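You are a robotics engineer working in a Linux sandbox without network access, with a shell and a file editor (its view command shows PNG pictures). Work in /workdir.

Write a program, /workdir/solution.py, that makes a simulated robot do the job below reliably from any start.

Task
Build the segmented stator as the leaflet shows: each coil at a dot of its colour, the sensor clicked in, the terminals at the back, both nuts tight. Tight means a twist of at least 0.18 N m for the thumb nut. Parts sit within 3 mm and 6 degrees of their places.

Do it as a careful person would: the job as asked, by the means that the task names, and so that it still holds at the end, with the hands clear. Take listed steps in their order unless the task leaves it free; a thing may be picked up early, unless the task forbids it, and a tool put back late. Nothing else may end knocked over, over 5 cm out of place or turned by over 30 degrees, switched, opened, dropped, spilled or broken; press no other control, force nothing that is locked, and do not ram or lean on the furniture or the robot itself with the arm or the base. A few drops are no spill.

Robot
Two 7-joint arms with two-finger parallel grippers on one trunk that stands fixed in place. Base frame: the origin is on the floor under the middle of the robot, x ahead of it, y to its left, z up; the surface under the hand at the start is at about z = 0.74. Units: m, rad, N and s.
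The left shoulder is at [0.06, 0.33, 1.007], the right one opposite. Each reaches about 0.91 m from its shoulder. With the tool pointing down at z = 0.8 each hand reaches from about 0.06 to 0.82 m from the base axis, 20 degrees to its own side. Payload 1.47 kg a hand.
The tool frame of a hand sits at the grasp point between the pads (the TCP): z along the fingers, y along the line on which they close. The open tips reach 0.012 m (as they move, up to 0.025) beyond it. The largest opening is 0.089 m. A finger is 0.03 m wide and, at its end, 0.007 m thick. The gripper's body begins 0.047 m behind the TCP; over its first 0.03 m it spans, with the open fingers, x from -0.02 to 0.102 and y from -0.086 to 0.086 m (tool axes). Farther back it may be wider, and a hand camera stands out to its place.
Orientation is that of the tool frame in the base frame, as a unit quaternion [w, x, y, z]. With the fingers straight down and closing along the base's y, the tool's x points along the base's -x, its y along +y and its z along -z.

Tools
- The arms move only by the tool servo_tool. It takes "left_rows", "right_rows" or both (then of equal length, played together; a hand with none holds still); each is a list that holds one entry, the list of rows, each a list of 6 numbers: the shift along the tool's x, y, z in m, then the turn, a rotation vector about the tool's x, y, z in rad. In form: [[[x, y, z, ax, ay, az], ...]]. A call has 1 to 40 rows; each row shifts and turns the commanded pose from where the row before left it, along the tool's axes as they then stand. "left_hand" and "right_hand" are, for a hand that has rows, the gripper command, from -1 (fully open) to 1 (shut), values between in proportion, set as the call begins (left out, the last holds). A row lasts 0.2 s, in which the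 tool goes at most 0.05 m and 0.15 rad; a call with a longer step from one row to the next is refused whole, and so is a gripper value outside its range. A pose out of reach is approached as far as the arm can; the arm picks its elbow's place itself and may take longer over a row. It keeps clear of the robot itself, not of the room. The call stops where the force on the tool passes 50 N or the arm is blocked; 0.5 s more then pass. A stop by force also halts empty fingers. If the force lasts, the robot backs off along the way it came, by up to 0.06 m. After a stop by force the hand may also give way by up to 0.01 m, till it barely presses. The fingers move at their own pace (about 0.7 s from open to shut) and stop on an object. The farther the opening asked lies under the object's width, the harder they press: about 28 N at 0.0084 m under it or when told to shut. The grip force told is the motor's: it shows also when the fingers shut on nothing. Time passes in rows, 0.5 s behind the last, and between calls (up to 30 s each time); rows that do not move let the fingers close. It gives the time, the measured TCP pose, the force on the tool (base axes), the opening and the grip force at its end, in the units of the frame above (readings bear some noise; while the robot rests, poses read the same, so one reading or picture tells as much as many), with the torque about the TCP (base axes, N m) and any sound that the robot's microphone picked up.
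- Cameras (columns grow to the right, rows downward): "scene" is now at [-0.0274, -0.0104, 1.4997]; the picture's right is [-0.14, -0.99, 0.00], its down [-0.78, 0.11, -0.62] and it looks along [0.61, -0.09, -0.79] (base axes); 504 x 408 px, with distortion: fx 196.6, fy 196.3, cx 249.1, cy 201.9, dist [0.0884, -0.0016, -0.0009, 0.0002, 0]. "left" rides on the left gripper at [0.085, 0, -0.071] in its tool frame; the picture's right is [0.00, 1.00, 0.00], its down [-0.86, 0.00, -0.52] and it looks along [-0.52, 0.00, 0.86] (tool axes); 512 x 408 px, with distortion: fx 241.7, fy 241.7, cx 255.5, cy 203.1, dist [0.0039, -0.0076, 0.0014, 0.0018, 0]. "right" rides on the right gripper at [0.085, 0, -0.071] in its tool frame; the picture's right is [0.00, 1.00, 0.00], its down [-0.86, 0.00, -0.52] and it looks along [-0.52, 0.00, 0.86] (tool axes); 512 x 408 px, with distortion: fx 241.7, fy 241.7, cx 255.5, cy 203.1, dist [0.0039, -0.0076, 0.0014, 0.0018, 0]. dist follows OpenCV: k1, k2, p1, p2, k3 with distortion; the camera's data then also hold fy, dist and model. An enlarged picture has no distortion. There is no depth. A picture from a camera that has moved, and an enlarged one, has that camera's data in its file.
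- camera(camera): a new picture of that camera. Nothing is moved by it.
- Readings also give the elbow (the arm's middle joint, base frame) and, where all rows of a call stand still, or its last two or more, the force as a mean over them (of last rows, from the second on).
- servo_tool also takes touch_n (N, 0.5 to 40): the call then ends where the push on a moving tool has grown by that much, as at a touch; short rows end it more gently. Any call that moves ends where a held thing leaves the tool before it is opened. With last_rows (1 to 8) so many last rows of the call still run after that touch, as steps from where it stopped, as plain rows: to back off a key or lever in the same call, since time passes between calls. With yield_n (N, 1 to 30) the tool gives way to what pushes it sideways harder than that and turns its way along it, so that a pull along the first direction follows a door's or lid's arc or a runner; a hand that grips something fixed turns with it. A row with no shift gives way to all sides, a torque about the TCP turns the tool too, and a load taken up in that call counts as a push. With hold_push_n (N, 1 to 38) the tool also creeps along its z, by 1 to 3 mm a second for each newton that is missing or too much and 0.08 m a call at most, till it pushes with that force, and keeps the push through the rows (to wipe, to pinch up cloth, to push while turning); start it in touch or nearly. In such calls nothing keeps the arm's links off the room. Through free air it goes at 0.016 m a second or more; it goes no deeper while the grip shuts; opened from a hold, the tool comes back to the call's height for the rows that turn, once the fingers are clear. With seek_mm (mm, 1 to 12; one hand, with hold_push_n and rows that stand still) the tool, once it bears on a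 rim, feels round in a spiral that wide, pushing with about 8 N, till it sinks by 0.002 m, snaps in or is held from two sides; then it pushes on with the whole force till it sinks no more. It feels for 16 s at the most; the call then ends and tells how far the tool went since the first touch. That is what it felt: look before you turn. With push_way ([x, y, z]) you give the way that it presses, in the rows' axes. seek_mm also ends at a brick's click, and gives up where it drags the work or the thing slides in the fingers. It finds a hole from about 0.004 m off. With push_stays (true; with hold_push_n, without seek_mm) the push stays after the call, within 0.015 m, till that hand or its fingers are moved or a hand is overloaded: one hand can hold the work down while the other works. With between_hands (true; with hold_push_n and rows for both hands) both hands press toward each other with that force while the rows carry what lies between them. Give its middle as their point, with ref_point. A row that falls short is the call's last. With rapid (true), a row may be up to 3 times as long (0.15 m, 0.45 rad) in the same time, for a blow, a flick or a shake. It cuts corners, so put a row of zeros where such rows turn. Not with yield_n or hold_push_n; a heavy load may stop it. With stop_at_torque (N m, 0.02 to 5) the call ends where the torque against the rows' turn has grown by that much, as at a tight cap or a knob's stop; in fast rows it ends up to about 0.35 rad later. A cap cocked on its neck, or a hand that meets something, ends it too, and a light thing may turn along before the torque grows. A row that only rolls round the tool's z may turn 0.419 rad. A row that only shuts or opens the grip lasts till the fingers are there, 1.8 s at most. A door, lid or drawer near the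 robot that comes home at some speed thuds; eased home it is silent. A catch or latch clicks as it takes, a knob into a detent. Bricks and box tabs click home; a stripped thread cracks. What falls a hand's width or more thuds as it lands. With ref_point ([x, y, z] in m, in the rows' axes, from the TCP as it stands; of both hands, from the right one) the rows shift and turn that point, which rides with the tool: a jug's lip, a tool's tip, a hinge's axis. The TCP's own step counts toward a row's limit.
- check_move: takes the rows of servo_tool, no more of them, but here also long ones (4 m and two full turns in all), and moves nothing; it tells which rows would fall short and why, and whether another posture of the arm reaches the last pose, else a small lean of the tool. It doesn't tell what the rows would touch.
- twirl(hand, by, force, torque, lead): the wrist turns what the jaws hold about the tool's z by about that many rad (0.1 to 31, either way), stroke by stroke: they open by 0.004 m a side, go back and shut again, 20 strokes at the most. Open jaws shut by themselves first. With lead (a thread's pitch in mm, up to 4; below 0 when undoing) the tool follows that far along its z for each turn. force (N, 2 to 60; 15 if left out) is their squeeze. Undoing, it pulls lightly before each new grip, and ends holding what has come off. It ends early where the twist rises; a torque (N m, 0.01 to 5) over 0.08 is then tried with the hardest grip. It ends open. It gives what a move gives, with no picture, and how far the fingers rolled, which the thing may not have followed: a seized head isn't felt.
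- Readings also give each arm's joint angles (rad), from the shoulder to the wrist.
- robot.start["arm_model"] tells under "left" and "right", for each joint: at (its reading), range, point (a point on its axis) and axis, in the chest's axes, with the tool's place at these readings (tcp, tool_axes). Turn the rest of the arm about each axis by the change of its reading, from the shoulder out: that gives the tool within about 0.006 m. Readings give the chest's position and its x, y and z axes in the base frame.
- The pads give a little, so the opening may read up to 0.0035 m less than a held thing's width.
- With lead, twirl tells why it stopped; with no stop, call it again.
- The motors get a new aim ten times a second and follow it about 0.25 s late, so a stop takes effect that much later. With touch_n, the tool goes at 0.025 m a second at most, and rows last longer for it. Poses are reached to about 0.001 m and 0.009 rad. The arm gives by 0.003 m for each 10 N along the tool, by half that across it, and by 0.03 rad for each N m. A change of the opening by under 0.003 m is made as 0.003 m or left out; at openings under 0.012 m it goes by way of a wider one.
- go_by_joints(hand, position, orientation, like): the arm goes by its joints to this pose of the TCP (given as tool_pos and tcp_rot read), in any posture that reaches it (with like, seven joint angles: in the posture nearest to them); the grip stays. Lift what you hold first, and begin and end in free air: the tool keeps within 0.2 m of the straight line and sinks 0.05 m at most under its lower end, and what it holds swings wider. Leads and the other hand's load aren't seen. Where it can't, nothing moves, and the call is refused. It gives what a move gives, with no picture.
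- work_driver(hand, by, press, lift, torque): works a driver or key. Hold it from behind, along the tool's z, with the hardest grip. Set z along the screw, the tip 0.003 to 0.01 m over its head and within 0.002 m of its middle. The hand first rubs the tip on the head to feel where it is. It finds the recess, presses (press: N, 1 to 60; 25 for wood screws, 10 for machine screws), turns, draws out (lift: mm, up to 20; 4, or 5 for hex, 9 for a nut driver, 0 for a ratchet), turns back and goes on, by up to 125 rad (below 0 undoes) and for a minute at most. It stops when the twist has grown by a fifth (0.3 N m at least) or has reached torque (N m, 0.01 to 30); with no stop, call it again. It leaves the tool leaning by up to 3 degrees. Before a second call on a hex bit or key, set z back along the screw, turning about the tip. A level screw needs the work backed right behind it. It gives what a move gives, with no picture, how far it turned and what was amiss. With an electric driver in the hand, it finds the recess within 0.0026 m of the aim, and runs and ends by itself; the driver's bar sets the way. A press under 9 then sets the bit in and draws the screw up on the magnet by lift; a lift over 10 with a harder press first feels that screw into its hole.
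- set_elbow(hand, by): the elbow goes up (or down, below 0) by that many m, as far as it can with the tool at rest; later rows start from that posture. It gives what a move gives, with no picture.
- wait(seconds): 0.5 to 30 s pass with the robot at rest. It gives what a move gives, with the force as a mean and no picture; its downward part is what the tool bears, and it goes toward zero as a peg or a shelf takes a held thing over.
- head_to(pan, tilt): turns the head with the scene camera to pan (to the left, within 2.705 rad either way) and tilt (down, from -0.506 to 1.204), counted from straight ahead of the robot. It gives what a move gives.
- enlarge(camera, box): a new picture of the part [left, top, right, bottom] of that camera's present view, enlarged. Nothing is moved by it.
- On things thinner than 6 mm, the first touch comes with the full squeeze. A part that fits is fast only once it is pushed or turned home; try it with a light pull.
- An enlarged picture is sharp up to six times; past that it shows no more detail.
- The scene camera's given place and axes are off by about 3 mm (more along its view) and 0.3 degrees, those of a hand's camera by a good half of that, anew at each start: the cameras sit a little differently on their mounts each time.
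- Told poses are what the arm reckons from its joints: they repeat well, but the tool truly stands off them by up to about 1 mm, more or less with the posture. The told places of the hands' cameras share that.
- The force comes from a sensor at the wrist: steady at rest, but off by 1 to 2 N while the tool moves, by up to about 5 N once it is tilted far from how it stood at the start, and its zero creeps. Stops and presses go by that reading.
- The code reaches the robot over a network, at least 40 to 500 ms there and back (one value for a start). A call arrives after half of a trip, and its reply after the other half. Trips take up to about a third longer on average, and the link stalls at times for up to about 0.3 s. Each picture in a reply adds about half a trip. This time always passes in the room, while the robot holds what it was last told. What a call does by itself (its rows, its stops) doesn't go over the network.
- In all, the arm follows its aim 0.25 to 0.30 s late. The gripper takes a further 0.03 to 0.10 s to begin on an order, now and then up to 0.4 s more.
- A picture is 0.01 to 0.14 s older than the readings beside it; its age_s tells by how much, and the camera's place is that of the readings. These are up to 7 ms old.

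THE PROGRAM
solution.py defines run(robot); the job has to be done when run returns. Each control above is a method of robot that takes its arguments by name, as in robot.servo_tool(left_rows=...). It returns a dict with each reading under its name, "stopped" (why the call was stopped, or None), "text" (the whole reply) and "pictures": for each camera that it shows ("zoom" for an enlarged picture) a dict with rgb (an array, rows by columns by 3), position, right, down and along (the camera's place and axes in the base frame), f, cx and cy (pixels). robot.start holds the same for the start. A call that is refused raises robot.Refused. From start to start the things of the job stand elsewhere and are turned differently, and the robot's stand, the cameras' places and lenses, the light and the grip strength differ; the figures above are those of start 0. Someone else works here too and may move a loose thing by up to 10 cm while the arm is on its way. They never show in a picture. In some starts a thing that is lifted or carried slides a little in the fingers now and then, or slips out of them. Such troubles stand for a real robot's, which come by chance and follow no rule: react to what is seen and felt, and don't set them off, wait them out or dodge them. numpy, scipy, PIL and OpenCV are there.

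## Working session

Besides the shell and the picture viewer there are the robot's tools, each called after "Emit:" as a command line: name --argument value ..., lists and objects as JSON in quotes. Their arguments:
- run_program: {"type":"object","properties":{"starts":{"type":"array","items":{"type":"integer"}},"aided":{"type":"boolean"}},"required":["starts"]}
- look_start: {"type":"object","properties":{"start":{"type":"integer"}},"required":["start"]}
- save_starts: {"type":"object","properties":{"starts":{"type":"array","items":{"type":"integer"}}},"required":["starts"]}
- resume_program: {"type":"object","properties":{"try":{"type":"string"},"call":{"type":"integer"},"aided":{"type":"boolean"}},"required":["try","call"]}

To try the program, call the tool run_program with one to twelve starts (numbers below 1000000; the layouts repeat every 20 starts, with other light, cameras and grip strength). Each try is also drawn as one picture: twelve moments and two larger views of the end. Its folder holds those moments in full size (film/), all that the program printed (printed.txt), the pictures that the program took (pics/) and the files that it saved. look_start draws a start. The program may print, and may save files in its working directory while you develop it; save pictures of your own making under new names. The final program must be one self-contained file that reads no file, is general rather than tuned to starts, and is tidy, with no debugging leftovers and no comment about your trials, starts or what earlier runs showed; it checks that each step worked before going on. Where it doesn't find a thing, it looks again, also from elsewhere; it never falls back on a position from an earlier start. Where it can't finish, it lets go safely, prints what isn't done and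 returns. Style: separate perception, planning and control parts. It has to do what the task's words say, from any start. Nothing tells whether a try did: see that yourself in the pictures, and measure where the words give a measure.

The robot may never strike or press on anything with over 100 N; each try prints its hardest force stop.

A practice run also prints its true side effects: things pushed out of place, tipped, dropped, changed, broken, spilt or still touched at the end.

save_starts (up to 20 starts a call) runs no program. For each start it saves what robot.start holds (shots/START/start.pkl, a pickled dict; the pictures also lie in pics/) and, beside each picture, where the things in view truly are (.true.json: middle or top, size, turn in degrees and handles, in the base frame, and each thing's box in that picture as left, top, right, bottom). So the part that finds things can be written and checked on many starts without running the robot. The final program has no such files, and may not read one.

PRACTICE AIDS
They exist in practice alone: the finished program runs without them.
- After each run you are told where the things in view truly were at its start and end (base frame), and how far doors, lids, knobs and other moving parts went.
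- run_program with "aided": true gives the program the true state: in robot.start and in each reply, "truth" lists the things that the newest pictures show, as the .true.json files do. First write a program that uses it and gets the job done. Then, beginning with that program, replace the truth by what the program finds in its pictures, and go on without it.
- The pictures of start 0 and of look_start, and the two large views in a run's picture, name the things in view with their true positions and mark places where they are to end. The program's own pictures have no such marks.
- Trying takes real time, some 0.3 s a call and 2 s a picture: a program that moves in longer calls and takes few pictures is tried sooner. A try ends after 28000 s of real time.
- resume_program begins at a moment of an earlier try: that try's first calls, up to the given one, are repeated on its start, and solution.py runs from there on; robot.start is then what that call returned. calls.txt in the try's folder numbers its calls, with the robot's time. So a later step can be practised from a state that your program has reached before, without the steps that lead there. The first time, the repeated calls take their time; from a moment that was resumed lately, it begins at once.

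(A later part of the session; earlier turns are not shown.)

```bash
cd /workdir && cat src/h_job.py
```

```text
# =============================================================================
# The job
# =============================================================================

PARKS = {"left": level((0.25, 0.66, 1.08), -0.3) @ DOWN, "right": level((0.25, -0.66, 1.08), 0.3) @ DOWN}
# How many moves one part may take, and how far round a place a search looks.
MOVES, SEARCHED = 20, 0.17
# The twist that the nuts get, in N m, and their height when they nearly bear.
TIGHT, SNUG = 0.26, RING_TOPS["grey"] + NUT_FOOT + 0.3 * MM
# Where a thing is tried at its seat; it is sighted anew before each group.
NUDGES = 0.8 * MM * np.array([[(0, 0), (0, 0), (1, 0), (-1, 0)], [(0, 0), (0, 1), (0, -1), (0, 0)], [(1, 1), (-1, -1), (1, -1), (-1, 1)]])


class Builder:
    def __init__(self, robot):
        self.link = Link(robot)
        self.arms = {name: Arm(self.link, name) for name in ("right", "left")}
        self.bench = Bench()
        self.planner = Planner(self.bench, {name: arm.kinematics for name, arm in self.arms.items()})
        self.arm = self.arms["right"]
        self.lost_at = None
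        self.nuts = {}

    # ----- getting about

    def arm_names(self):
        return sorted(self.arms, key=lambda name: name != self.arm.name)

    def cruising(self, tool, width):
        return self.planner.cruising(self.arm.name, tool, width, self.arm.held)

    def rise(self):
        """Lifts the hand, and what it holds, straight up over everything."""
        arm = self.arm
        above = self.cruising(arm.aim, arm.width)
        lift = above[2, 3] - arm.aim[2, 3]
        if lift > 2 * MM:
            arm.go(raised(arm.aim, min(8 * MM, lift / 4)), raised(arm.aim, lift / 2), above)

    def go_to(self, target, width=None):
        """Rises and goes to a pose in free air: an empty hand far by the joints, else at an even height."""
        arm = self.arm
        self.rise()
        far = norm(target[:3, 3] - arm.aim[:3, 3]) > 0.1 or norm(turn_of(inv(arm.aim) @ target)) > 0.6
        if far and not arm.held and self.planner.passes_high(arm.name, arm.read("joint angles"), target, arm.width) and arm.repose(target):
            if width is not None and abs(width - arm.width) > 3 * MM:
                arm.set_fingers(width)
        else:
            arm.swing(target, width)

    def use(self, name):
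        """Makes an arm the one at work, with the other one out of its way."""
        if self.arm.name != name:
            self.go_to(PARKS[self.arm.name], WIDE_OPEN)
            self.arm = self.arms[name]
        if self.arm.housing is not None:
            self.bench.housing = self.arm.housing

    def views_from(self, poses, points=None, margin=0.0):
        """The views from those of some poses that the hand gets to."""
        for tool in poses:
            try:
                self.go_to(tool, WIDE_OPEN)
            except Trouble as trouble:
                print(f"Leaving out a view: {trouble}.")
            else:
                yield self.arm.look(points, margin)

    def overlook(self, point, distance=0.3, choice=0):
        """A wide view of a point from over it, by whichever arm gets there; or None."""
        for pitches, name in itertools.product(((0.54, 0.25), (0.0, -0.3)), self.arm_names()):
            arm = self.arms[name]
            poses = list(self.planner.viewpoints(name, arm.mount, point, distance, pitches))[choice:]
            if poses and (arm.housing is not None or arm is self.arm):
                self.use(name)
                return next(self.views_from(poses), None)
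        return None

    def look_round(self, point, distance, half):
        """Views from several sides of what lies round a point, by the arm that gets round it best."""
        poses = {name: self.planner.views_round(name, self.arms[name].mount, point, distance, 4) for name in self.arm_names()}
        spans = {name: sum(apart(a, b) for a, b in itertools.combinations(each, 2)) for name, each in poses.items()}
        self.use(max(spans, key=lambda name: spans[name] * (1.5 if name == self.arm.name else 1)))
        return list(self.views_from(poses[self.arm.name], point + circle(half)))

    # ----- getting to know the bench

    def find_the_housing(self):
        rim_z = ROUGH_TABLE_Z + RIM_HEIGHT
        for choice, x, y in itertools.product(range(2), (0.52, 0.36, 0.68), (-0.12, -0.4, 0.15)):
            view = self.overlook(np.array([x, y, rim_z]), 0.32, choice)
            self.bench.housing = view and find_housing(view, view.ahead(rim_z))
            if self.bench.housing is not None:
                return
        raise Trouble("the housing was not found")

    def touch_housing(self):
        """The rim's height by a light touch on the mandrel, or None if that is out of reach."""
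        arm, top = self.arm, carry(self.bench.housing, MANDREL_TOP * UP)
        tool = next(self.planner.downright(arm.name, top, arm.aim, 0), None)
        if tool is None:
            return None
        self.go_to(self.cruising(tool, 0), 0)
        arm.go(raised(tool, 12 * MM))
        left = arm.feel(raised(tool, -8 * MM), 3)
        return self.bench.housing[2, 3] + left - 8 * MM if left > MM else None

    def calibrate(self):
        """Finds the housing as the arm at work reckons it, and how its camera sits and sees colours."""
        arm, bench = self.arm, self.bench
        views, rough = [], []
        for view in self.views_from(self.planner.calibration_poses(arm.name, arm.mount, 6), carry(bench.housing, circle(0.075)), 0.01):
            frame = find_housing(view, bench.housing, 0.085, 0.7 * MM)
            if frame is not None:
                views.append(view)
                rough.append(level(frame[:3, 3], yaw_of(bench.housing) + wrap(12 * (yaw_of(frame) - yaw_of(bench.housing))) / 12))
        if len(views) < 2:
            raise Trouble(f"the {arm.name} camera did not see the housing's dots")
        arm.gains = table_gains(arm.look(), bench.housing)
        for view in views:
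            view.correct(np.eye(4), arm.gains)
        if not bench.dots:
            back = face_back(views, rough)
            rough = [frame @ back for frame in rough]
            bench.dots = read_dots(views, rough)
        sightings = [(view, dot_pixels(view, frame, bench.dots)) for view, frame in zip(views, rough)]
        bench.housing = level(np.r_[np.mean(rough, axis=0)[:2, 3], bench.housing[2, 3]], yaw_of(rough[0]))
        rim_z = self.touch_housing()
        start = raised(bench.housing, 0 if rim_z is None else rim_z - bench.housing[2, 3])
        slack = [0.01, 0.01, 1.0 * MM if rim_z is None else 0.1 * MM, 0.1]
        arm.housing, arm.correction, misfit = fit_housing(sightings, start, slack, [1.5 * MM] * 3 + [0.003] * 3)
        log("cal", arm.name, arm.housing[:3, 3], yaw_of(arm.housing) / DEG, rim_z, arm.correction[:3, 3] / MM, turn_of(arm.correction) / DEG, arm.gains, misfit / MM, [len(p) for _, p in sightings], bench.dots)
        if misfit > 1.0 * MM:
            raise Trouble(f"the {arm.name} camera's views of the housing don't agree")
        bench.housing = arm.housing

    def survey(self, offsets):
        for offset in offsets:
            view = self.overlook(carry(self.bench.housing, (*offset, -RIM_HEIGHT)))
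            if view:
                self.bench.note_bare(view)
                self.bench.search(view)

    def prepare(self):
        for name, tool in (("left", PARKS["left"]), ("right", level((0.36, -0.2, 1.06), -0.6) @ DOWN)):
            if not self.arms[name].repose(tool):
                self.arms[name].swing(tool)
        self.find_the_housing()
        self.calibrate()
        self.survey([(0.0, -0.25), (0.08, -0.47), (-0.03, -0.52), (-0.17, -0.5), (-0.17, -0.25), (-0.17, 0.0)])
        self.use("left")
        self.calibrate()
        self.survey([(0.0, 0.22), (-0.16, 0.26)])
        for t in self.bench.things: log(t.kind.name, t.frame, t.support)

    def search_for_ring(self, kind, views, centre):
        for widest in (10 * DEG, 80 * DEG):
            thing = find_leaning_ring(views, kind, centre, SEARCHED, widest) if self.bench.missing(kind) else None
            if thing:
                log("found", kind.name, thing.frame, thing.support)
                self.bench.add(thing, 0.5)

    def search_for_small(self, kind, views, centre):
        """Goes close to the spots of a kind's paint that belong to nothing known."""
        bench, tried = self.bench, []
        while bench.missing(kind) and len(tried) < 4:
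            spots = paint_spots(views, kind.paint, centre, SEARCHED, bench.painted_points(kind.paint))
            spot = next((spot for spot in spots if all(norm((spot - each)[:2]) > 0.03 for each in tried)), None)
            if spot is None:
                return
            tried.append(spot)
            close = self.look_round(spot, 0.2, 0.06)
            spots = paint_spots(close, kind.paint, np.r_[spot[:2], centre[2]], 0.06, bench.painted_points(kind.paint)) if close else []
            for view in close:
                view.screens += bench.screens(spot)
            if len(spots):
                thing = find_fallen_small(close, kind, spots)
                log("found", kind.name, thing.frame, thing.support, spot)
                bench.add(thing, 0.45)

    def find(self, kind):
        """Looks for a missing thing round where one was lost, then all over the bench, and for what else has moved there."""
        bench = self.bench
        known = len(bench.loose(kind))
        places = [] if self.lost_at is None else [self.lost_at + (x, y, 0) for x, y in ((0, 0), (0, -0.14), (0, 0.14), (-0.12, 0), (0.12, 0))]
        places += [carry(bench.housing, (x, y, 0)) for y in (-0.48, -0.24, 0.0, 0.3) for x in (0.04, -0.17)]
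        for place in places:
            centre = np.r_[place[:2], bench.table_z]
            views = self.look_round(centre + 0.02 * UP, 0.28, SEARCHED)
            if len(views) < 2:
                continue
            bench.note_bare(max(views, key=lambda view: -view.camera[2, 2]))
            for each in dict.fromkeys([kind] + bench.check(views, centre, SEARCHED)):
                (self.search_for_ring if each.hollow else self.search_for_small)(each, views, centre)
            if len(bench.loose(kind)) > known or not bench.missing(kind):
                return
        if not bench.loose(kind):
            raise Trouble(f"no {kind.name} was found")

    # ----- taking a thing and putting it down

    def choose(self, kind, seat):
        """The thing of a kind to take next and the plan for it; if none has room, a neighbour that is in the way."""
        bench, arms = self.bench, self.arm_names()
        things = sorted(bench.loose(kind), key=lambda thing: len(thing.failed) // 3 + apart(thing.frame, bench.housing))
        others = sorted((thing for thing in bench.things if thing is not things[0] and apart(thing.frame, things[0].frame) < 0.1),
                        key=lambda thing: apart(thing.frame, things[0].frame))
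        choices = itertools.chain(((thing, self.planner.plan(thing, seat, arms)) for thing in things),
                                  ((thing, self.planner.clearing(thing, arms)) for thing in others))
        for thing, plan in choices:
            if plan:
                return thing, plan
        self.lose(things[0])
        raise Trouble(f"no hand has room to take the {kind.name}")

    def lose(self, thing):
        """Forgets a thing, so that it is looked for anew."""
        self.bench.forget(thing)
        self.lost_at = thing.frame[:3, 3]

    def inspect(self, thing, plan):
        """Looks at a thing from beside and from over its grasp, to know exactly how it lies."""
        arm, bench = self.arm, self.bench
        views = []
        for tool in self.planner.inspection_poses(arm.name, arm.mount, thing, plan):
            self.go_to(tool, plan.opening)
            views.append(arm.look(thing.points, 0.035 if thing.kind.round else 0.02))
            views[-1].screens += bench.screens(thing.frame[:3, 3], thing)
        fit = locate(views, thing)
        log("seen", thing.kind.name, fit.frame, fit.support, (fit.frame[:3, 3] - thing.frame[:3, 3]) / MM)
        if fit.support < 0.45:
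            self.lose(thing)
            raise Trouble(f"the {thing.kind.name} is no longer where it was seen")
        thing.frame, thing.support = sighted(views, thing.kind, fit).frame, fit.support
        if thing.kind.round:
            post = find_post(views, bench.table_z, thing.frame[:3, 3])
            log("post", post)
            bench.post = bench.post if post is None else post

    def grip(self, thing, plan):
        arm, kind, grasp = self.arm, thing.kind, plan.grasp
        tool = thing.frame @ grasp.tool
        self.go_to(self.cruising(tool, plan.opening), plan.opening)
        before, top = tool @ shift(z=-10 * MM), max(self.bench.table_z + 0.066, thing.points[:, 2].max() + 0.008)
        arm.go(raised(before, max(5 * MM, top - hand_bottom(before, plan.opening))))
        left = arm.feel(tool, 4, [before] if tool[2, 2] > -0.98 else [])
        thing.failed.append(tool[:3, 3])
        if left > grasp.spare:
            raise Trouble(f"the fingers met something {left / MM:.0f} mm over their place at the {kind.name}")
        arm.set_fingers(0)
        log("grip", kind.name, arm.name, grasp.cost, plan.cost, "left", left / MM, "width", arm.width / MM, arm.read("wrist_force"), arm.read("joint angles"))
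        if not -4.5 * MM < arm.width - grasp.width < 2.5 * MM:
            width = arm.width
            arm.set_fingers(plan.opening)
            raise Trouble(f"the fingers closed to {width / MM:.0f} mm at the {kind.name}")
        in_tool = inv(arm.pose) @ thing.frame
        in_tool[1, 3] = inv(grasp.tool)[1, 3]
        arm.held = Held(kind, in_tool, grasp.width)
        self.bench.take(thing)
        self.rise()

    def pick(self, kind, seat):
        """Takes a loose thing of a kind, or one in its way, and gives the seat that it can be brought to in this grasp."""
        inspected = None
        for _ in range(5):
            thing, plan = self.choose(kind, seat())
            if inspected == (thing, plan.arm):
                self.grip(thing, plan)
                return plan.seat
            self.use(plan.arm)
            self.inspect(thing, plan)
            inspected = (thing, plan.arm)
        raise Trouble(f"neither hand settles on a {kind.name}")

    def placing(self, seat):
        """The best pose for the held thing in a seat, and the height over it to let go at."""
        arm = self.arm
        roll = arm.read("joint angles")[6]
        ways = [(cost + 0.2 * abs(arm.kinematics.solve(frame @ inv(arm.held.in_tool))[6] - roll), height, frame)
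                for frame, height, cost in self.planner.placings(arm.name, arm.held, seat, leeway=0.03)]
        if not ways:
            raise Trouble(f"the {arm.held.kind.name} can't be put in place as it is held")
        _, height, frame = min(ways, key=lambda way: way[0])
        return frame, height

    def sight(self, final):
        """Measures how the thing sits in the hand, and gives the shift of the housing as seen from here."""
        arm, bench, held = self.arm, self.bench, self.arm.held
        points = carry(arm.pose @ held.in_tool, held.kind.shape.points)
        view = arm.look(np.vstack([points, dot_places(bench.housing)]) if final else points, 0.008)
        fit = locate_held(view, held.kind, view.tool @ held.in_tool)
        log("held", fit.support, ((inv(view.tool) @ fit.frame)[:3, 3] - held.in_tool[:3, 3]) / MM, turn_of(inv(view.tool) @ fit.frame @ inv(held.in_tool)) / DEG, arm.width / MM, arm.read("joint angles"))
        if fit.support > 0.35:
            held.in_tool = inv(view.tool) @ fit.frame
        elif final:
            raise Trouble(f"the {held.kind.name} is not seen between the fingers")
        pixels = dot_pixels(view, bench.housing, bench.dots) if final else {}
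        if len(pixels) < 3:
            return np.eye(4)
        seen, _, misfit = fit_housing([(view, pixels)], bench.housing, [0.6 * MM, 0.6 * MM, 0.3 * MM, 0.004])
        log("dots", len(pixels), (seen - bench.housing)[:3, 3] / MM, (yaw_of(seen) - yaw_of(bench.housing)) / DEG, misfit / MM)
        return seen @ inv(bench.housing) if misfit < 0.5 * MM else np.eye(4)

    def put(self, seat):
        """Lowers the held thing into a seat, a little aside where it catches, and gives its pose there."""
        arm, held = self.arm, self.arm.held
        frame, height = self.placing(seat)
        seat = replace(seat, frames=[frame])
        self.go_to(self.cruising(frame @ inv(held.in_tool), held.width))
        for nudges in NUDGES:
            arm.go(raised(frame @ inv(held.in_tool), seat.entry + 8 * MM + held.sag))
            offset = self.sight(seat.final)
            height = self.placing(seat)[1]
            for nudge in nudges:
                tool = offset @ frame @ shift(*nudge) @ inv(held.in_tool)
                arm.go(raised(tool, seat.entry + 4 * MM))
                left = arm.feel(raised(tool, height or -MM), 5)
                log("put", np.array(nudge) / MM, "height", height / MM, "left", left / MM, arm.read("wrist_force"), (arm.pose - tool)[:2, 3] / MM)
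                if left < seat.proud:
                    return frame
        raise Trouble(f"the {held.kind.name} stops {left / MM:.0f} mm short of its place")

    def let_go(self):
        arm = self.arm
        if arm.held:
            arm.set_fingers(arm.held.width + RELEASE)
            arm.held = None

    def lay_down(self, seat):
        """Puts the held thing on the bench."""
        kind = self.arm.held.kind
        frame = self.put(seat)
        self.let_go()
        self.bench.things.append(Thing(kind, frame, 1.0))

    def free_the_hand(self):
        """After a trouble: notes where a thing has left the fingers, or puts it on a bare place."""
        arm = self.arm
        if arm.held and not arm.grips:
            self.lost_at, arm.held = carry(arm.pose, arm.held.in_tool[:3, 3]), None
        self.rise()
        if arm.held:
            seat = self.planner.place_aside(arm.name, arm.held)
            if seat is None:
                raise Trouble(f"there is no place to put the {arm.held.kind.name} down")
            self.lay_down(seat)

    def bring(self, kind, seat):
        """Makes the next move that gets a thing of a kind nearer to its seat, and gives its pose once it is there."""
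        self.free_the_hand()
        if self.bench.missing(kind):
            self.find(kind)
        for thing in self.bench.loose(kind):
            frame = None if thing.failed else seat().holding(thing)
            if frame is not None:
                self.bench.forget(thing)
                return frame
        target = self.pick(kind, seat)
        return self.put(target) if target.final else self.lay_down(target)

    def install(self, kind, seat, finish):
        """Brings a thing of a kind to a seat, by way of the bench if need be, and starts afresh after a trouble.

        `seat` gives the seat as the arm at work reckons it, and `finish` lets
        go of the thing there and makes sure of it.
        """
        troubles = []
        for _ in range(MOVES):
            try:
                frame = self.bring(kind, seat)
                if frame is not None:
                    self.lost_at = frame[:3, 3]
                    finish(frame)
                    self.bench.seated.append((kind, inv(self.bench.housing) @ frame))
                    return
            except Trouble as trouble:
                log("TROUBLE", trouble)
                troubles.append(str(trouble))
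                if troubles[-3:] == [str(trouble)] * 3 and "left the fingers" not in str(trouble):
                    break
                print(f"Trying again: {trouble}.")
        raise Trouble(f"the {kind.name} could not be fitted ({', '.join(dict.fromkeys(troubles))})")

    def press(self, point, force):
        """Presses down on a point with the shut fingers, and gives how far over it they ended."""
        arm = self.arm
        points = self.bench.obstacles()
        points = points[points[:, 2] > point[2] + MM]
        tool = next((tool for tool in self.planner.downright(arm.name, point, arm.aim, 0) if clearance(tool, 0, points) > 2 * MM), None)
        if tool is None:
            raise Trouble(f"the {arm.name} hand has no room to press")
        above = raised(tool, 18 * MM)
        arm.go(raised(arm.aim, max(0, above[2, 3] - arm.aim[2, 3]) + 5 * MM))
        if norm(turn_of(inv(arm.aim) @ tool)) > 0.1 or apart(arm.aim, tool) > 0.02:
            self.go_to(self.cruising(tool, 0), 0)
        arm.go(above, width=0, rest=2)
        beyond = force * GIVE
        left = arm.feel(raised(tool, -beyond), force) - beyond
        log("press", left / MM, arm.read("wrist_force"), self.link.heard)
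        return left

    def look_at_seated(self, kind, frame):
        """How a thing that was just let go sits, as seen from over it."""
        self.rise()
        view = self.arm.look(carry(frame, kind.shape.points), 0.01)
        fit = refine([view], kind.shape, kind.paint, frame, [2 * MM] * 3 + [0.03] * 3)
        log("seated", kind.name, fit.support, inv(frame) @ fit.frame)
        return sighted([view], kind, fit)

    def unseat(self, kind, frame, why):
        """Notes a thing that does not sit right as loose, to be taken again."""
        self.bench.things.append(Thing(kind, frame, 0.6, [frame[:3, 3] + UP]))
        raise Trouble(f"the {kind.name} {why}")

    # ----- the leaflet's steps

    def seat(self, in_housing, yaws=(0.0,), **heights):
        return lambda: Seat([self.bench.housing @ in_housing @ spin(z=yaw) for yaw in yaws], **heights)

    def fit_coil(self, slot):
        kind = COILS[self.bench.dots[slot]]

        def finish(frame):
            self.let_go()
            for force in (6, 15):
                left = self.press(carry(frame, COIL_HALF * UP), force)
                if abs(left) < 1.5 * MM:
                    return
                if left < 0:
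                    raise Trouble(f"the {kind.name} is not felt in its slot")
            self.unseat(kind, raised(frame, left), f"stands {left / MM:.0f} mm too high")

        in_housing = spin(z=SLOT_ANGLES[slot]) @ shift(COIL_RADIUS, 0, SLOT_FLOOR + COIL_HALF)
        self.install(kind, self.seat(in_housing, entry=2 * COIL_HALF, drop=11 * MM), finish)

    def fit_sensor(self):
        def finish(frame):
            self.let_go()
            self.link.heard.clear()
            for force in (28, 36):
                left = self.press(carry(frame, SENSOR_HALF * UP), force)
                if left < -3 * MM:
                    raise Trouble("the sensor is not felt in its socket")
                if left < 1.5 * MM and any("snap" in sound or "click" in sound for sound in self.link.heard):
                    return
            if left > 0.7 * MM:
                self.unseat(SENSOR, raised(frame, left), "does not click in")

        in_housing = level(SOCKET + SENSOR_HALF * UP)
        self.install(SENSOR, self.seat(in_housing, all_round(30 * DEG), entry=SENSOR_TIP - SENSOR_HALF, drop=6 * MM, proud=8 * MM), finish)

    def fit_ring(self, colour):
        kind = RINGS[colour]

        def finish(frame):
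            self.let_go()
            seen = self.look_at_seated(kind, frame)
            off = inv(frame) @ seen.frame
            if seen.support < 0.35:
                raise Trouble(f"the {kind.name} is not seen on the studs")
            if norm(off[:3, 3]) > 3 * MM or norm(turn_of(off)) > 3 * DEG:
                self.unseat(kind, seen.frame, "does not lie right on the studs")

        top = RING_TOPS[colour]
        yaws = [0.0] if colour in TERMINALS else [0.0, np.pi]
        self.install(kind, self.seat(shift(z=top), yaws, entry=STUD_TOP - top + RING_THICKNESS[colour], drop=3 * MM), finish)

    def nut_height(self, frame):
        """The height of a nut over the housing's rim, seen from where the hand stands."""
        fit = locate_on_stud(self.arm.look(carry(frame, NUT.shape.points), 0.025), frame)
        log("nut", (fit.frame[2, 3] - self.bench.housing[2, 3]) / MM, fit.support)
        if fit.support < 0.5:
            raise Trouble("the thumb nut is not seen on its stud")
        return fit.frame[2, 3] - self.bench.housing[2, 3]

    def reach_round_nut(self, frame):
        """Brings the fingers round a nut on its stud, unless they are there."""
        arm, opening = self.arm, 2 * NUT_RADIUS + 12 * MM
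        tool = next(self.planner.downright(arm.name, carry(frame, -3 * MM * UP), arm.aim, opening), None)
        if tool is None:
            raise Trouble(f"the {arm.name} hand can't reach the thumb nut")
        if not arm.held and norm((arm.pose - tool)[:3, 3]) > 5 * MM:
            self.go_to(self.cruising(tool, opening), opening)
            if arm.feel(tool, 4) > 3 * MM:
                raise Trouble("the fingers don't get round the thumb nut")

    def start_nut(self, side):
        """Runs a nut down until it nearly bears; tightened alone, it would tip the rings."""
        def finish(frame):
            self.reach_round_nut(frame)
            height = THREAD_START
            for _ in range(6):
                stuck = self.arm.twirl(min(20, 2 * np.pi * (height - SNUG) / THREAD_PITCH), TIGHT)
                height = self.nut_height(raised(frame, height - THREAD_START))
                if height < SNUG + (1.0 if stuck else 0.4) * MM:
                    self.nuts[side] = (self.arm.name, raised(frame, height - THREAD_START))
                    return
            self.unseat(NUT, raised(frame, height - THREAD_START), "does not run down its stud")

        self.install(NUT, self.seat(shift(0, side * STUD_RADIUS, THREAD_START), all_round(30 * DEG), entry=5 * MM, drop=0), finish)

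    def tighten_nut(self, side):
        name, frame = self.nuts[side]
        self.use(name)
        self.reach_round_nut(frame)
        if not any(self.arm.twirl(12, TIGHT) for _ in range(3)):
            raise Trouble("the thumb nut does not get tight")
        if self.nut_height(frame) > SNUG + 1.0 * MM:
            raise Trouble("the thumb nut is tight before it bears on the grey ring")

    def steps(self):
        """The leaflet's steps in their order, each with its name."""
        for colour in COILS:
            for slot in [slot for slot, dot in enumerate(self.bench.dots) if dot == colour]:
                yield f"{colour} coil in slot {slot + 1}", partial(self.fit_coil, slot)
        yield "sensor", self.fit_sensor
        for colour in RINGS:
            yield f"{colour} ring", partial(self.fit_ring, colour)
        yield "left thumb nut", partial(self.start_nut, 1)
        yield "right thumb nut", partial(self.start_nut, -1)
        yield "tightening the right nut", partial(self.tighten_nut, -1)
        yield "tightening the left nut", partial(self.tighten_nut, 1)
        yield "checking the right nut", partial(self.tighten_nut, -1)

    def stand_back(self):
        """Puts down what is still held and takes the hand away."""
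        for step in (self.free_the_hand, self.free_the_hand, lambda: self.go_to(PARKS[self.arm.name])):
            try:
                step()
            except Trouble as trouble:
                print(f"While standing back: {trouble}.")


def run(robot):
    builder = Builder(robot)
    to_do = {"the whole stator": None}
    try:
        builder.prepare()
        to_do = dict(builder.steps())
        for name in list(to_do):
            log("STEP", name, builder)
            to_do[name]()
            del to_do[name]
    except Trouble as trouble:
        print(f"Stopped: {trouble}.")
    builder.stand_back()
    print(f"Not done: {', '.join(to_do)}." if to_do else "The stator is built.")
```

```bash
cd /workdir && cat src/d_find.py
```

```text
def contrast(views, shape, paint, frame, shifts=np.zeros((1, 3))):
    """Of a pose's shifts, the one whose outline lies best on the views' edges, with its score from 0 to 1."""
    scores = np.zeros(len(shifts))
    for view in views:
        _, pixels, across = outline(view, shape, frame, paint not in PAINTS)
        if len(pixels) < 12:
            continue
        thin = slice(None, None, 1 + len(pixels) // 200)
        offsets = view.project(frame[:3, 3] + shifts) - view.project(frame[:3, 3])
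        middles, image = pixels[thin] + offsets[:, None], view.field(paint)
        reach = max(1.0, 0.8 * MM / view.pixel_size(frame[:3, 3]))
        drop = sample(image, middles - reach * across[thin]) - sample(image, middles + reach * across[thin])
        drop = drop if paint in PAINTS else norm(drop, axis=-1)
        scores += np.tanh(drop / 25).mean(axis=1) / len(views)
    return scores.max(), shift(*shifts[scores.argmax()]) @ frame


def overlap(views, shape, paint, frame, shifts=np.zeros((1, 3))):
    """Of a pose's shifts, the one whose skin covers most of the views' paint and least else, with that area as its score."""
    scores = np.zeros(len(shifts))
    for view in views:
        eye = carry(inv(frame), view.eye)
        places, normals = shape.skin[:, :3], shape.skin[:, 3:]
        slants = np.sum(unit(eye - places) * normals, axis=1)
        seen = np.flatnonzero(slants > 0.1)
        seen = seen[~hidden_by(shape.solids, eye, places[seen] + 0.1 * MM * normals[seen])]
        offsets = view.project(frame[:3, 3] + shifts) - view.project(frame[:3, 3])
        scores += sample(view.mask(paint), view.project(carry(frame, places[seen])) + offsets[:, None]) @ slants[seen]
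    return max(scores.max(), 0.0), shift(*shifts[scores.argmax()]) @ frame


def best_fit(views, kind, frames, shifts, slack, tries=3, measure=contrast):
    """The best fit that grows from any of several guesses."""
    ranked = sorted((measure(views, kind.shape, kind.paint, frame, shifts) for frame in frames), key=lambda guess: -guess[0])
    fits = [refine(views, kind.shape, kind.paint, frame, slack, 2 * MM) for _, frame in ranked[:tries]]
    return max(fits, key=lambda fit: fit.support * measure(views, kind.shape, kind.paint, fit.frame)[0])


def commonest_paint(colours, paints, least=0.5):
    shares = {paint: painted(colours[None], paint).mean() for paint in paints}
    paint = max(shares, key=shares.get)
    return paint if shares[paint] > least else None


def dot_places(housing):
    return carry(housing, circle(DOT_RADIUS, 0, 12))


def find_housing(view, near, half=0.39, step=1.5 * MM):
    """The housing by its ring of twelve dots, its yaw known up to a twelfth of a turn; or None."""
    plan = view.map(level(near[:3, 3]), half, step)
    chroma = plan.rgb.max(axis=2) - plan.rgb.min(axis=2)
    spots = cv2.morphologyEx(chroma, cv2.MORPH_TOPHAT, np.ones((int(11 * MM / step),) * 2, np.uint8))
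    spots = cv2.GaussianBlur(np.clip(spots / 40 - 0.3, 0, 1), (0, 0), 1.5 * MM / step)
    found = []
    for yaw in np.arange(-15, 15, 1.5) * DEG:
        points = carry(spin(z=yaw - 7.5 * DEG), circle(DOT_RADIUS, 0, 24))
        score = plan.filtered(spots, points, np.resize([-2.0, 2.0], 24))
        found += [(height, level(place, yaw)) for place, height in plan.peaks(score, 0.35, 0.05)[:1]]
    return max(found, key=lambda each: each[0])[1] if found else None


def face_back(views, housings):
    """The turn by whole slots that puts the sensor's socket at the front of the housing's frame."""
    def socket_score(view, frame):
        hole, boss = (view.colours(carry(frame, circle(radius, 0, 12, SOCKET))).mean(axis=1) for radius in (0.7 * MM, 5.5 * MM))
        return np.percentile(boss, 20) - hole.mean()
    turns = [spin(z=slots * 30 * DEG) for slots in range(-2, 3)]
    return max(turns, key=lambda turn: sum(socket_score(view, frame @ turn) for view, frame in zip(views, housings)))


def table_gains(view, housing):
    """The gains that give the bench round the housing its known colour."""
    points = carry(housing, lathe(*[(radius, -RIM_HEIGHT) for radius in np.arange(0.125, 0.17, 0.005)], count=90))
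    colours = sample(view.raw, view.project(points[view.shows(points)]))
    logs = np.log(colours + 5)
    tints = logs - 0.8 * logs.mean(axis=1, keepdims=True)
    alike = norm(tints[:, None] - tints[None], axis=-1) < 0.04
    warm = tints[:, 0] - tints[:, 2] > np.percentile(tints[:, 0] - tints[:, 2], 35)
    return TABLE_COLOUR / np.median(colours[alike[(alike.sum(axis=1) * warm).argmax()]], axis=0)


def read_dots(views, housings):
    """The colour of each slot's dot."""
    colours = [view.colours(dot_places(frame)[:, None] + circle(MM, 0, 6)) for view, frame in zip(views, housings)]
    dots = [commonest_paint(each, COILS, 0.25) for each in np.concatenate(colours, axis=1)]
    if any(dots.count(paint) != kind.count for paint, kind in COILS.items()):
        raise Trouble(f"the dots read as {dots}")
    return dots


def dot_pixels(view, housing, paints):
    """The slots whose dots a view shows whole, and the pixels of their middles."""
    found = {}
    for slot, (centre, paint) in enumerate(zip(dot_places(housing), paints)):
        border = centre + circle(DOT_SIZE, 0, 20)
        if not view.shows(border).all():
            continue
        pixels, middle, size = view.project(border), view.project(centre), view.pixel_size(centre)
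        across, offset = unit(pixels - middle), np.zeros(2)
        for reach in (2.5 * MM, 1.5 * MM, MM):
            gap, sharpness = find_edges(view, paint, pixels + offset, across, max(2.5, reach / size))
            terms, sharp = np.c_[across, np.ones(len(gap))], sharpness > 15
            change = np.linalg.lstsq(terms[sharp], gap[sharp], rcond=None)[0]
            offset += change[:2]
        if sharp.mean() > 0.9 and np.std(gap - terms @ change) * size < 0.25 * MM and abs(change[2]) * size < 0.6 * MM:
            found[slot] = middle + offset
    return found


def fit_housing(sightings, housing, slack, camera_slack=None):
    """Fits the housing's place and yaw, and with a slack for it the camera's mounting, to views of the dots.

    Gives the housing's pose, the camera's correction and the misfit that is left, in m.
    """
    def unpack(numbers):
        frame = level(housing[:3, 3] + numbers[:3], yaw_of(housing) + numbers[3])
        return frame, pose(numbers[4:7], numbers[7:]) if camera_slack is not None else np.eye(4)

    def misfits(numbers):
        frame, correction = unpack(numbers)
        places = dot_places(frame)
        return np.concatenate([(view.project(places[slot], view.camera @ correction) - pixel) * view.pixel_size(places[slot])
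                               for view, pixels in sightings for slot, pixel in pixels.items()])

    slacks = np.r_[slack, camera_slack if camera_slack is not None else []]

    def residuals(numbers):
        gaps = misfits(numbers) / (0.25 * MM)
        return np.r_[gaps / (1 + (gaps / 3) ** 2) ** 0.25, numbers / slacks]

    numbers = least_squares(residuals, np.zeros(len(slacks)), x_scale=np.minimum(slacks, 0.01)).x
    return *unpack(numbers), np.sqrt(np.mean(misfits(numbers) ** 2))


@dataclass(eq=False)
class Thing:
    """A loose part where it was last seen, and the grasps that have failed on it there."""
    kind: Kind
    frame: np.ndarray
    support: float
    failed: list = field(default_factory=list)

    @property
    def points(self):
        return carry(self.frame, self.kind.shape.points)


def upright_first(kind, frame):
    """A round thing's pose with its x as far up as it goes, the side from which it is gripped."""
    return frame @ spin(z=np.arctan2(frame[2, 1], frame[2, 0])) if kind.round else frame


def turn_ring(views, kind, frame):
    """Turns a ring in its own plane until its ears lie on those in the views."""
    turns = [frame @ spin(z=yaw) for yaw in np.arange(0, 180, 3) * DEG]
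    ears = Shape()
    ears.edges = kind.shape.edges[norm(kind.shape.edges[:, :2], axis=1) > RING_OUTER + MM]
    return max(turns, key=lambda turned: contrast(views, ears, kind.paint, turned)[0])


def paint_share(views, points, paint):
    """The share of some points that the views show in a paint."""
    shown = np.concatenate([painted(view.colours(points[None]), paint)[0][view.shows(points)] for view in views])
    return shown.mean() if len(shown) > 8 else 0.3


def terminal_seen(views, kind, frame):
    """How much of a ring's paint the views show where its terminal belongs, from 0 to 1."""
    sleeve = lathe((4.5 * MM, 0), (3 * MM, 5 * MM), centre=STUD_RADIUS * heading(TERMINALS[kind.paint]), count=10)
    return paint_share(views, carry(frame, sleeve), kind.paint)


def sighted(views, kind, fit):
    """The thing that a fit shows. The sensor's pin and a ring's terminal tell which way round they lie."""
    frame = fit.frame
    if kind is SENSOR and abs(frame[2, 2]) < 0.7:
        frame = max(frame, frame @ spin(x=np.pi), key=lambda each: contrast(views, PIN, "colour", each)[0])
    if kind.paint in TERMINALS and kind.hollow:
        frame = max(frame, frame @ spin(z=np.pi), key=lambda each: terminal_seen(views, kind, each))
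    return Thing(kind, upright_first(kind, frame), fit.support)


def ring_guesses(view, paint, plane, half=0.39, step=1.5 * MM):
    """Where a ring may lie in a plane, by its two circles and the paint between them: scores and poses."""
    plan = view.map(plane, half, step)
    band = circle((RING_OUTER + RING_INNER) / 2)
    seen = np.maximum(plan.filtered(1.0, band), 0.7)
    filled = plan.filtered(painted(plan.rgb, paint), band) / seen
    if filled.max() < 0.5:
        return []
    along_x, along_y = cv2.Sobel(plan.rgb, -1, 0, 1) / 8, cv2.Sobel(plan.rgb, -1, 1, 0) / 8
    doubled = np.sum((along_x + 1j * along_y) ** 2, axis=2)
    doubled /= np.abs(doubled) + 12
    parts = [cv2.GaussianBlur(np.float32(part), (0, 0), 1.2) for part in (doubled.real, doubled.imag)]
    scores = []
    for radius in (RING_OUTER, RING_INNER):
        points = circle(radius, 0, 180)
        twice = 2 * np.arctan2(points[:, 1], points[:, 0])
        scores.append(plan.filtered(parts[0], points, np.cos(twice)) + plan.filtered(parts[1], points, np.sin(twice)))
    score = np.minimum(*scores) / seen * filled * (filled > 0.5)
    return [(height, pose(place, plane[:3, :3])) for place, height in plan.peaks(score, 0.17, 0.06)]


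def fit_ring_to(views, kind, guess):
    """The ring that grows from a guess of its plane and middle."""
    slack = [0.01, 0.01, 0.01, 0.15, 0.15, 0.15]
    for reach in (7 * MM, 4 * MM):
        guess = refine(views, HOOP, kind.paint, guess, slack, reach).frame
    return sighted(views, kind, refine(views, kind.shape, kind.paint, turn_ring(views, kind, guess), slack, 2 * MM))


def find_flat_rings(view, kind, table_z):
    guesses = ring_guesses(view, kind.paint, view.ahead(table_z + 14 * MM))
    return [fit_ring_to([view], kind, guess) for _, guess in guesses[:3]]


def find_leaning_ring(views, kind, centre, half, widest):
    """The likeliest ring round a point of the bench that leans by up to an angle, or None."""
    guesses = []
    for turn in tilts(10 * DEG, widest):
        slope = np.sin(tilt_of(turn))
        facing = sorted(views, key=lambda view: -unit(view.eye - centre) @ turn[:3, 2])[:2]
        offsets = np.arange(0.012 - 0.7 * half * slope, 0.11 + 0.7 * half * slope, 0.02)
        for view, offset in itertools.product(facing, offsets):
            guesses += [(score, guess) for score, guess in ring_guesses(view, kind.paint, level(centre) @ turn @ shift(z=offset), half, 2.5 * MM)
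                        if -0.015 < guess[2, 3] - centre[2] - RING_OUTER * slope < 0.11]
    chosen = []
    for _, guess in sorted(guesses, key=lambda each: -each[0]):
        if len(chosen) < 12 and all(norm(guess[:3, 2] - other[:3, 2]) > 0.2 or norm((guess - other)[:3, 3]) > 0.012 for other in chosen):
            chosen.append(guess)
    return max((fit_ring_to(views, kind, guess) for guess in chosen), key=lambda thing: thing.support, default=None)


def find_small(view, kind, floor_z, rests, known):
    """Coils, nuts or the sensor by their paint, leaving out what belongs to things that are known."""
    plan = view.map(view.ahead(floor_z + carry(kind.resting(rests[0], (0, 0, 0), 0), kind.heart)[2]))
    density = cv2.GaussianBlur(np.float32(painted(plan.rgb, kind.paint) & plan.seen), (0, 0), 4.5 * MM / plan.step)
    span = np.arange(-8, 8.1, 1.0) * MM
    taken = [view.project(points) for points in known]
    things = []
    for place, _ in plan.peaks(density, 0.25, 0.02)[:24]:
        pixel, size = view.project(place), view.pixel_size(place)
        if any(norm(pixels - pixel, axis=1).min() * size < 4 * MM for pixels in taken):
            continue
        guesses = []
        for rest in rests:
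            endless = kind.round and abs(rest[2, 2]) > 0.99
            for yaw in [0.0] if endless else all_round(15 * DEG):
                frame = kind.resting(rest, (0, 0, floor_z), yaw)
                heart = carry(frame, kind.heart)
                guesses.append(shift(*(view.on_level(pixel, heart[2]) - heart)) @ frame)
        fit = best_fit([view], kind, guesses, lattice(span, span, [0]), [5 * MM, 5 * MM, 2 * MM, 0.04, 0.04, 0.2])
        things.append(sighted([view], kind, fit))
        if fit.support > 0.6:
            taken.append(view.project(things[-1].points))
    return things


def paint_spots(views, paint, centre, half, known):
    """Places over a point of the bench where the views agree on a paint that is not that of the known points; the densest first."""
    step, layers, places = 2 * MM, [], []
    for z in np.arange(0, 0.11, step):
        plans = [view.map(level(centre + z * UP), half, step) for view in views]
        votes, voters = sum(painted(plan.rgb, paint) & plan.seen for plan in plans), sum(plan.seen for plan in plans)
        layers.append((votes > 1) * 0.3 ** (voters - votes))
        places.append(plans[0].places)
    agreed, places = np.array(layers), np.array(places)
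    cells = places[agreed > 0]
    fresh = sum((KDTree(view.project(known)).query(view.project(cells))[0] * view.pixel_size(cells) > 4 * MM)
                & painted(view.colours(cells[:, None]), paint)[:, 0] for view in views) if len(cells) else 0
    agreed[agreed > 0] *= fresh > 1
    density = ndimage.gaussian_filter(agreed, 5 * MM / step, mode="constant")
    summits = (density > 0.05) & (density == ndimage.maximum_filter(density, 9))
    return places[summits][np.argsort(-density[summits])]


def find_fallen_small(views, kind, spots):
    """A coil, a nut or the sensor that has its heart at one of the first spots of its paint, however it lies."""
    guesses = []
    for spot in spots[:2]:
        if kind.round:
            turns = tilts(20 * DEG, np.pi)
        else:
            ways = [spot - other for other in spots[:8] if 34 * MM < norm(spot - other) < 56 * MM]
            turns = [turn @ spin(z=roll) for turn in [*map(pointing, ways), *tilts(25 * DEG, 50 * DEG)] for roll in all_round(20 * DEG)]
        guesses += [shift(*(spot - carry(turn, kind.heart))) @ turn for turn in turns]
    span = np.arange(-8, 8.1, 2) * MM
    slack = [5 * MM] * 3 + [0.2] * 3
    frame = best_fit(views, kind, guesses, lattice(span, span, span * 1.25 - 3 * MM), slack, 12, overlap).frame
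    return sighted(views, kind, best_fit(views, kind, [frame, frame @ spin(x=np.pi)], np.zeros((1, 3)), slack, 2, overlap))


def locate(views, thing):
    """A thing's exact pose from close views, starting from where it was seen."""
    kind, frame = thing.kind, thing.frame
    span = np.arange(-5, 5.1, 0.7) * MM
    shifts = lattice(span, span, [0])
    if kind.hollow:
        return refine(views, kind.shape, kind.paint, frame, [0.01, 0.01, 0.01, 0.15, 0.15, 0.15], 5 * MM)
    turns = [frame[:3, :3]]
    fit = best_fit(views, kind, [frame], shifts, [5 * MM, 5 * MM, 2 * MM, 0.1, 0.1, 0.2])
    if fit.support > 0.75 and not kind.round:
        return fit
    if kind.round:
        turns += [(spin(z=yaw) @ rest)[:3, :3] for rest in kind.rests for yaw in all_round(30 * DEG)[:1 if abs(rest[2, 2]) > 0.99 else None]]
    pixel = views[-1].project(frame[:3, 3])
    guesses = [pose(views[-1].on_level(pixel, frame[2, 3] + rise), turn) for turn in turns for rise in (0, 4 * MM, -4 * MM, 8 * MM)]
    return max(fit, best_fit(views, kind, guesses, shifts, [5 * MM] * 3 + [0.2] * 3, 5), key=lambda each: each.support)


def locate_held(view, kind, expected):
    """A held thing's pose; it may have slid along the pads or turned between them."""
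    fit = refine([view], kind.shape, kind.paint, expected, [1.5 * MM] * 3 + [0.02] * 3, 2 * MM)
    if fit.support > 0.7:
        return fit
    pads, slack = view.tool @ shift(z=20 * MM), [4 * MM] * 3 + [0.1] * 3
    slid = [shift(*view.tool[:3, 2] * slide) @ expected for slide in (0, 3 * MM, 6 * MM)]
    turned = [pads @ spin(y=angle) @ inv(pads) @ guess for angle in np.arange(-30, 31, 3) * DEG for guess in slid]
    shifts = np.arange(-10, 10.1, 0.7)[:, None] * MM * view.tool[:3, 0]
    others = [refine([view], kind.shape, kind.paint, guess, slack, 2 * MM) for guess in slid[1:]]
    other = max(*others, best_fit([view], kind, turned, shifts, slack), key=lambda each: each.support)
    return other if other.support > fit.support + 0.12 else fit


def locate_on_stud(view, expected):
    """A nut's pose on its stud, where only its height is in doubt."""
    slack = [0.4 * MM, 0.4 * MM, 3 * MM] + [0.001] * 3
    return max((refine([view], NUT.shape, NUT.paint, raised(expected, rise), slack) for rise in (0, 2.5 * MM, -2.5 * MM)),
               key=lambda fit: fit.support)


def find_post(views, table_z, near):
    """The sensor's holder, a grey post with a dark hole, if it stands near a place."""
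    scores = []
    for view in views:
        plan = view.map(level((*near[:2], table_z + POST_HEIGHT)), 0.06, 0.5 * MM)
        grey = np.log(plan.rgb.min(axis=2) + 10)
        sectors = [plan.filtered(grey, circle(5 * MM, 0, 5, (0, 0), angle, angle + np.pi / 3)) for angle in all_round(np.pi / 3)]
        dark = np.log(plan.rgb.max(axis=2) + 10)
        scores.append(cv2.dilate(np.min(sectors, axis=0) - plan.filtered(dark, circle(MM, 0, 8)), np.ones((5, 5))))
    summits = plan.peaks(cv2.GaussianBlur(np.min(scores, axis=0), (0, 0), 2), 0.4, 0.02)
    return level(summits[0][0]) if summits else None


class Bench:
    """What is known of the bench: the housing, the parts in it, the loose things and the places that are free."""

    def __init__(self):
        self.housing = None
        self.dots = []
        self.seated = []
        self.things = []
        self.vacated = []
        self.post = None
        self.cells = lattice(np.arange(0.1, 0.95, 0.005), np.arange(-0.9, 0.7, 0.005), [0]).reshape(170, 320, 3)
        self.bare = np.zeros(self.cells.shape[:2], bool)

    @property
    def table_z(self):
        return ROUGH_TABLE_Z if self.housing is None else self.housing[2, 3] - RIM_HEIGHT

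    def parts(self, without=None):
        """The kind and pose of each part, in the housing or loose."""
        seated = [(kind, self.housing @ frame) for kind, frame in self.seated]
        return seated + [(thing.kind, thing.frame) for thing in self.things if thing is not without]

    def obstacles(self, without=None):
        shapes = [(HOUSING, self.housing)] + [(kind.shape, frame) for kind, frame in self.parts(without)]
        shapes += [] if self.post is None else [(POST, self.post)]
        return np.vstack([carry(frame, shape.points) for shape, frame in shapes])

    def screens(self, near, without=None):
        """The solids round a place that may hide a thing there."""
        solids = [(planes, self.housing) for planes in HOUSING.solids]
        solids += [(kind.shape.hull, frame) for kind, frame in self.parts(without) if not kind.hollow]
        return [planes @ inv(frame) for planes, frame in solids if norm(frame[:2, 3] - near[:2]) < 0.15]

    def painted_points(self, paint):
        """The points of all that is known to have a paint, or one that may be taken for it."""
        alike = ("yellow", "brass") if paint in ("yellow", "brass") else (paint,)
        return np.vstack([dot_places(self.housing)] + [carry(frame, kind.shape.points) for kind, frame in self.parts() if kind.paint in alike])

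    def loose(self, kind):
        return [thing for thing in self.things if thing.kind is kind]

    def missing(self, kind):
        return kind.count - sum(each is kind for each, _ in self.parts())

    def forget(self, thing):
        self.things = [each for each in self.things if each is not thing]

    def take(self, thing):
        """Notes that a thing has left its place, which is one to put things down at if it lay well there."""
        self.forget(thing)
        if tilt_of(thing.frame) < 12 * DEG and thing.points[:, 2].min() < self.table_z + 0.02 and apart(thing.frame, self.housing) > 0.14:
            self.vacated.append(thing)

    def add(self, thing, least=0.55):
        """Keeps a sighting if it is good, in place of a poorer one of the same thing or of one too many."""
        if thing.support < least or any(each is thing.kind and apart(self.housing @ frame, thing.frame) < 0.008 for each, frame in self.seated):
            return
        rivals = [each for each in self.loose(thing.kind) if norm((each.frame - thing.frame)[:3, 3]) < 0.015]
        if not rivals and self.missing(thing.kind) <= 0:
            rivals = self.loose(thing.kind)
            if not rivals:
                return
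        if rivals:
            weakest = min(rivals, key=lambda each: each.support)
            if weakest.support >= thing.support:
                return
            self.forget(weakest)
        self.things.append(thing)

    def search(self, view):
        """Adds the things that a view from above shows lying in a usual way."""
        for kind in RINGS.values():
            for thing in find_flat_rings(view, kind, self.table_z):
                if apart(thing.frame, self.housing) > 0.02:
                    self.add(thing)
        for kind in (*COILS.values(), SENSOR, NUT):
            built = carry(self.housing, HOUSING.points[norm(HOUSING.points[:, :2], axis=1) < 0.062])
            known = [built] + [thing.points for thing in self.things if thing.kind is not kind]
            for thing in find_small(view, kind, self.table_z + 3 * MM, kind.rests if kind.round else kind.rests[:1], known):
                self.add(thing)

    def check(self, views, centre, half):
        """Forgets the things round a point that the views no longer show in their places, and gives their kinds."""
        gone = []
        for thing in [thing for thing in self.things if norm(thing.frame[:2, 3] - centre[:2]) < half]:
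            fits = [refine([view], thing.kind.shape, thing.kind.paint, thing.frame, [MM] * 3 + [0.02] * 3, 2 * MM)
                    for view in views if view.shows(thing.points).mean() > 0.8]
            log("check", thing.kind.name, thing.frame, np.array([fit.support for fit in fits]))
            if len(fits) > 1 and max(fit.support for fit in fits) < 0.6:
                self.forget(thing)
                gone.append(thing.kind)
        return gone

    def note_bare(self, view):
        places = (self.cells + self.table_z * UP).reshape(-1, 3)
        seen = view.shows(places, 4 * MM) & (norm(places[:, :2] - view.eye[:2], axis=1) < 0.35)
        shades = np.log((view.colours(places[seen]) + 5) / (TABLE_COLOUR + 5))
        self.bare.reshape(-1)[seen] = (np.ptp(shades, axis=1) < 0.12) & (np.abs(shades.mean(axis=1)) < 0.4)
```

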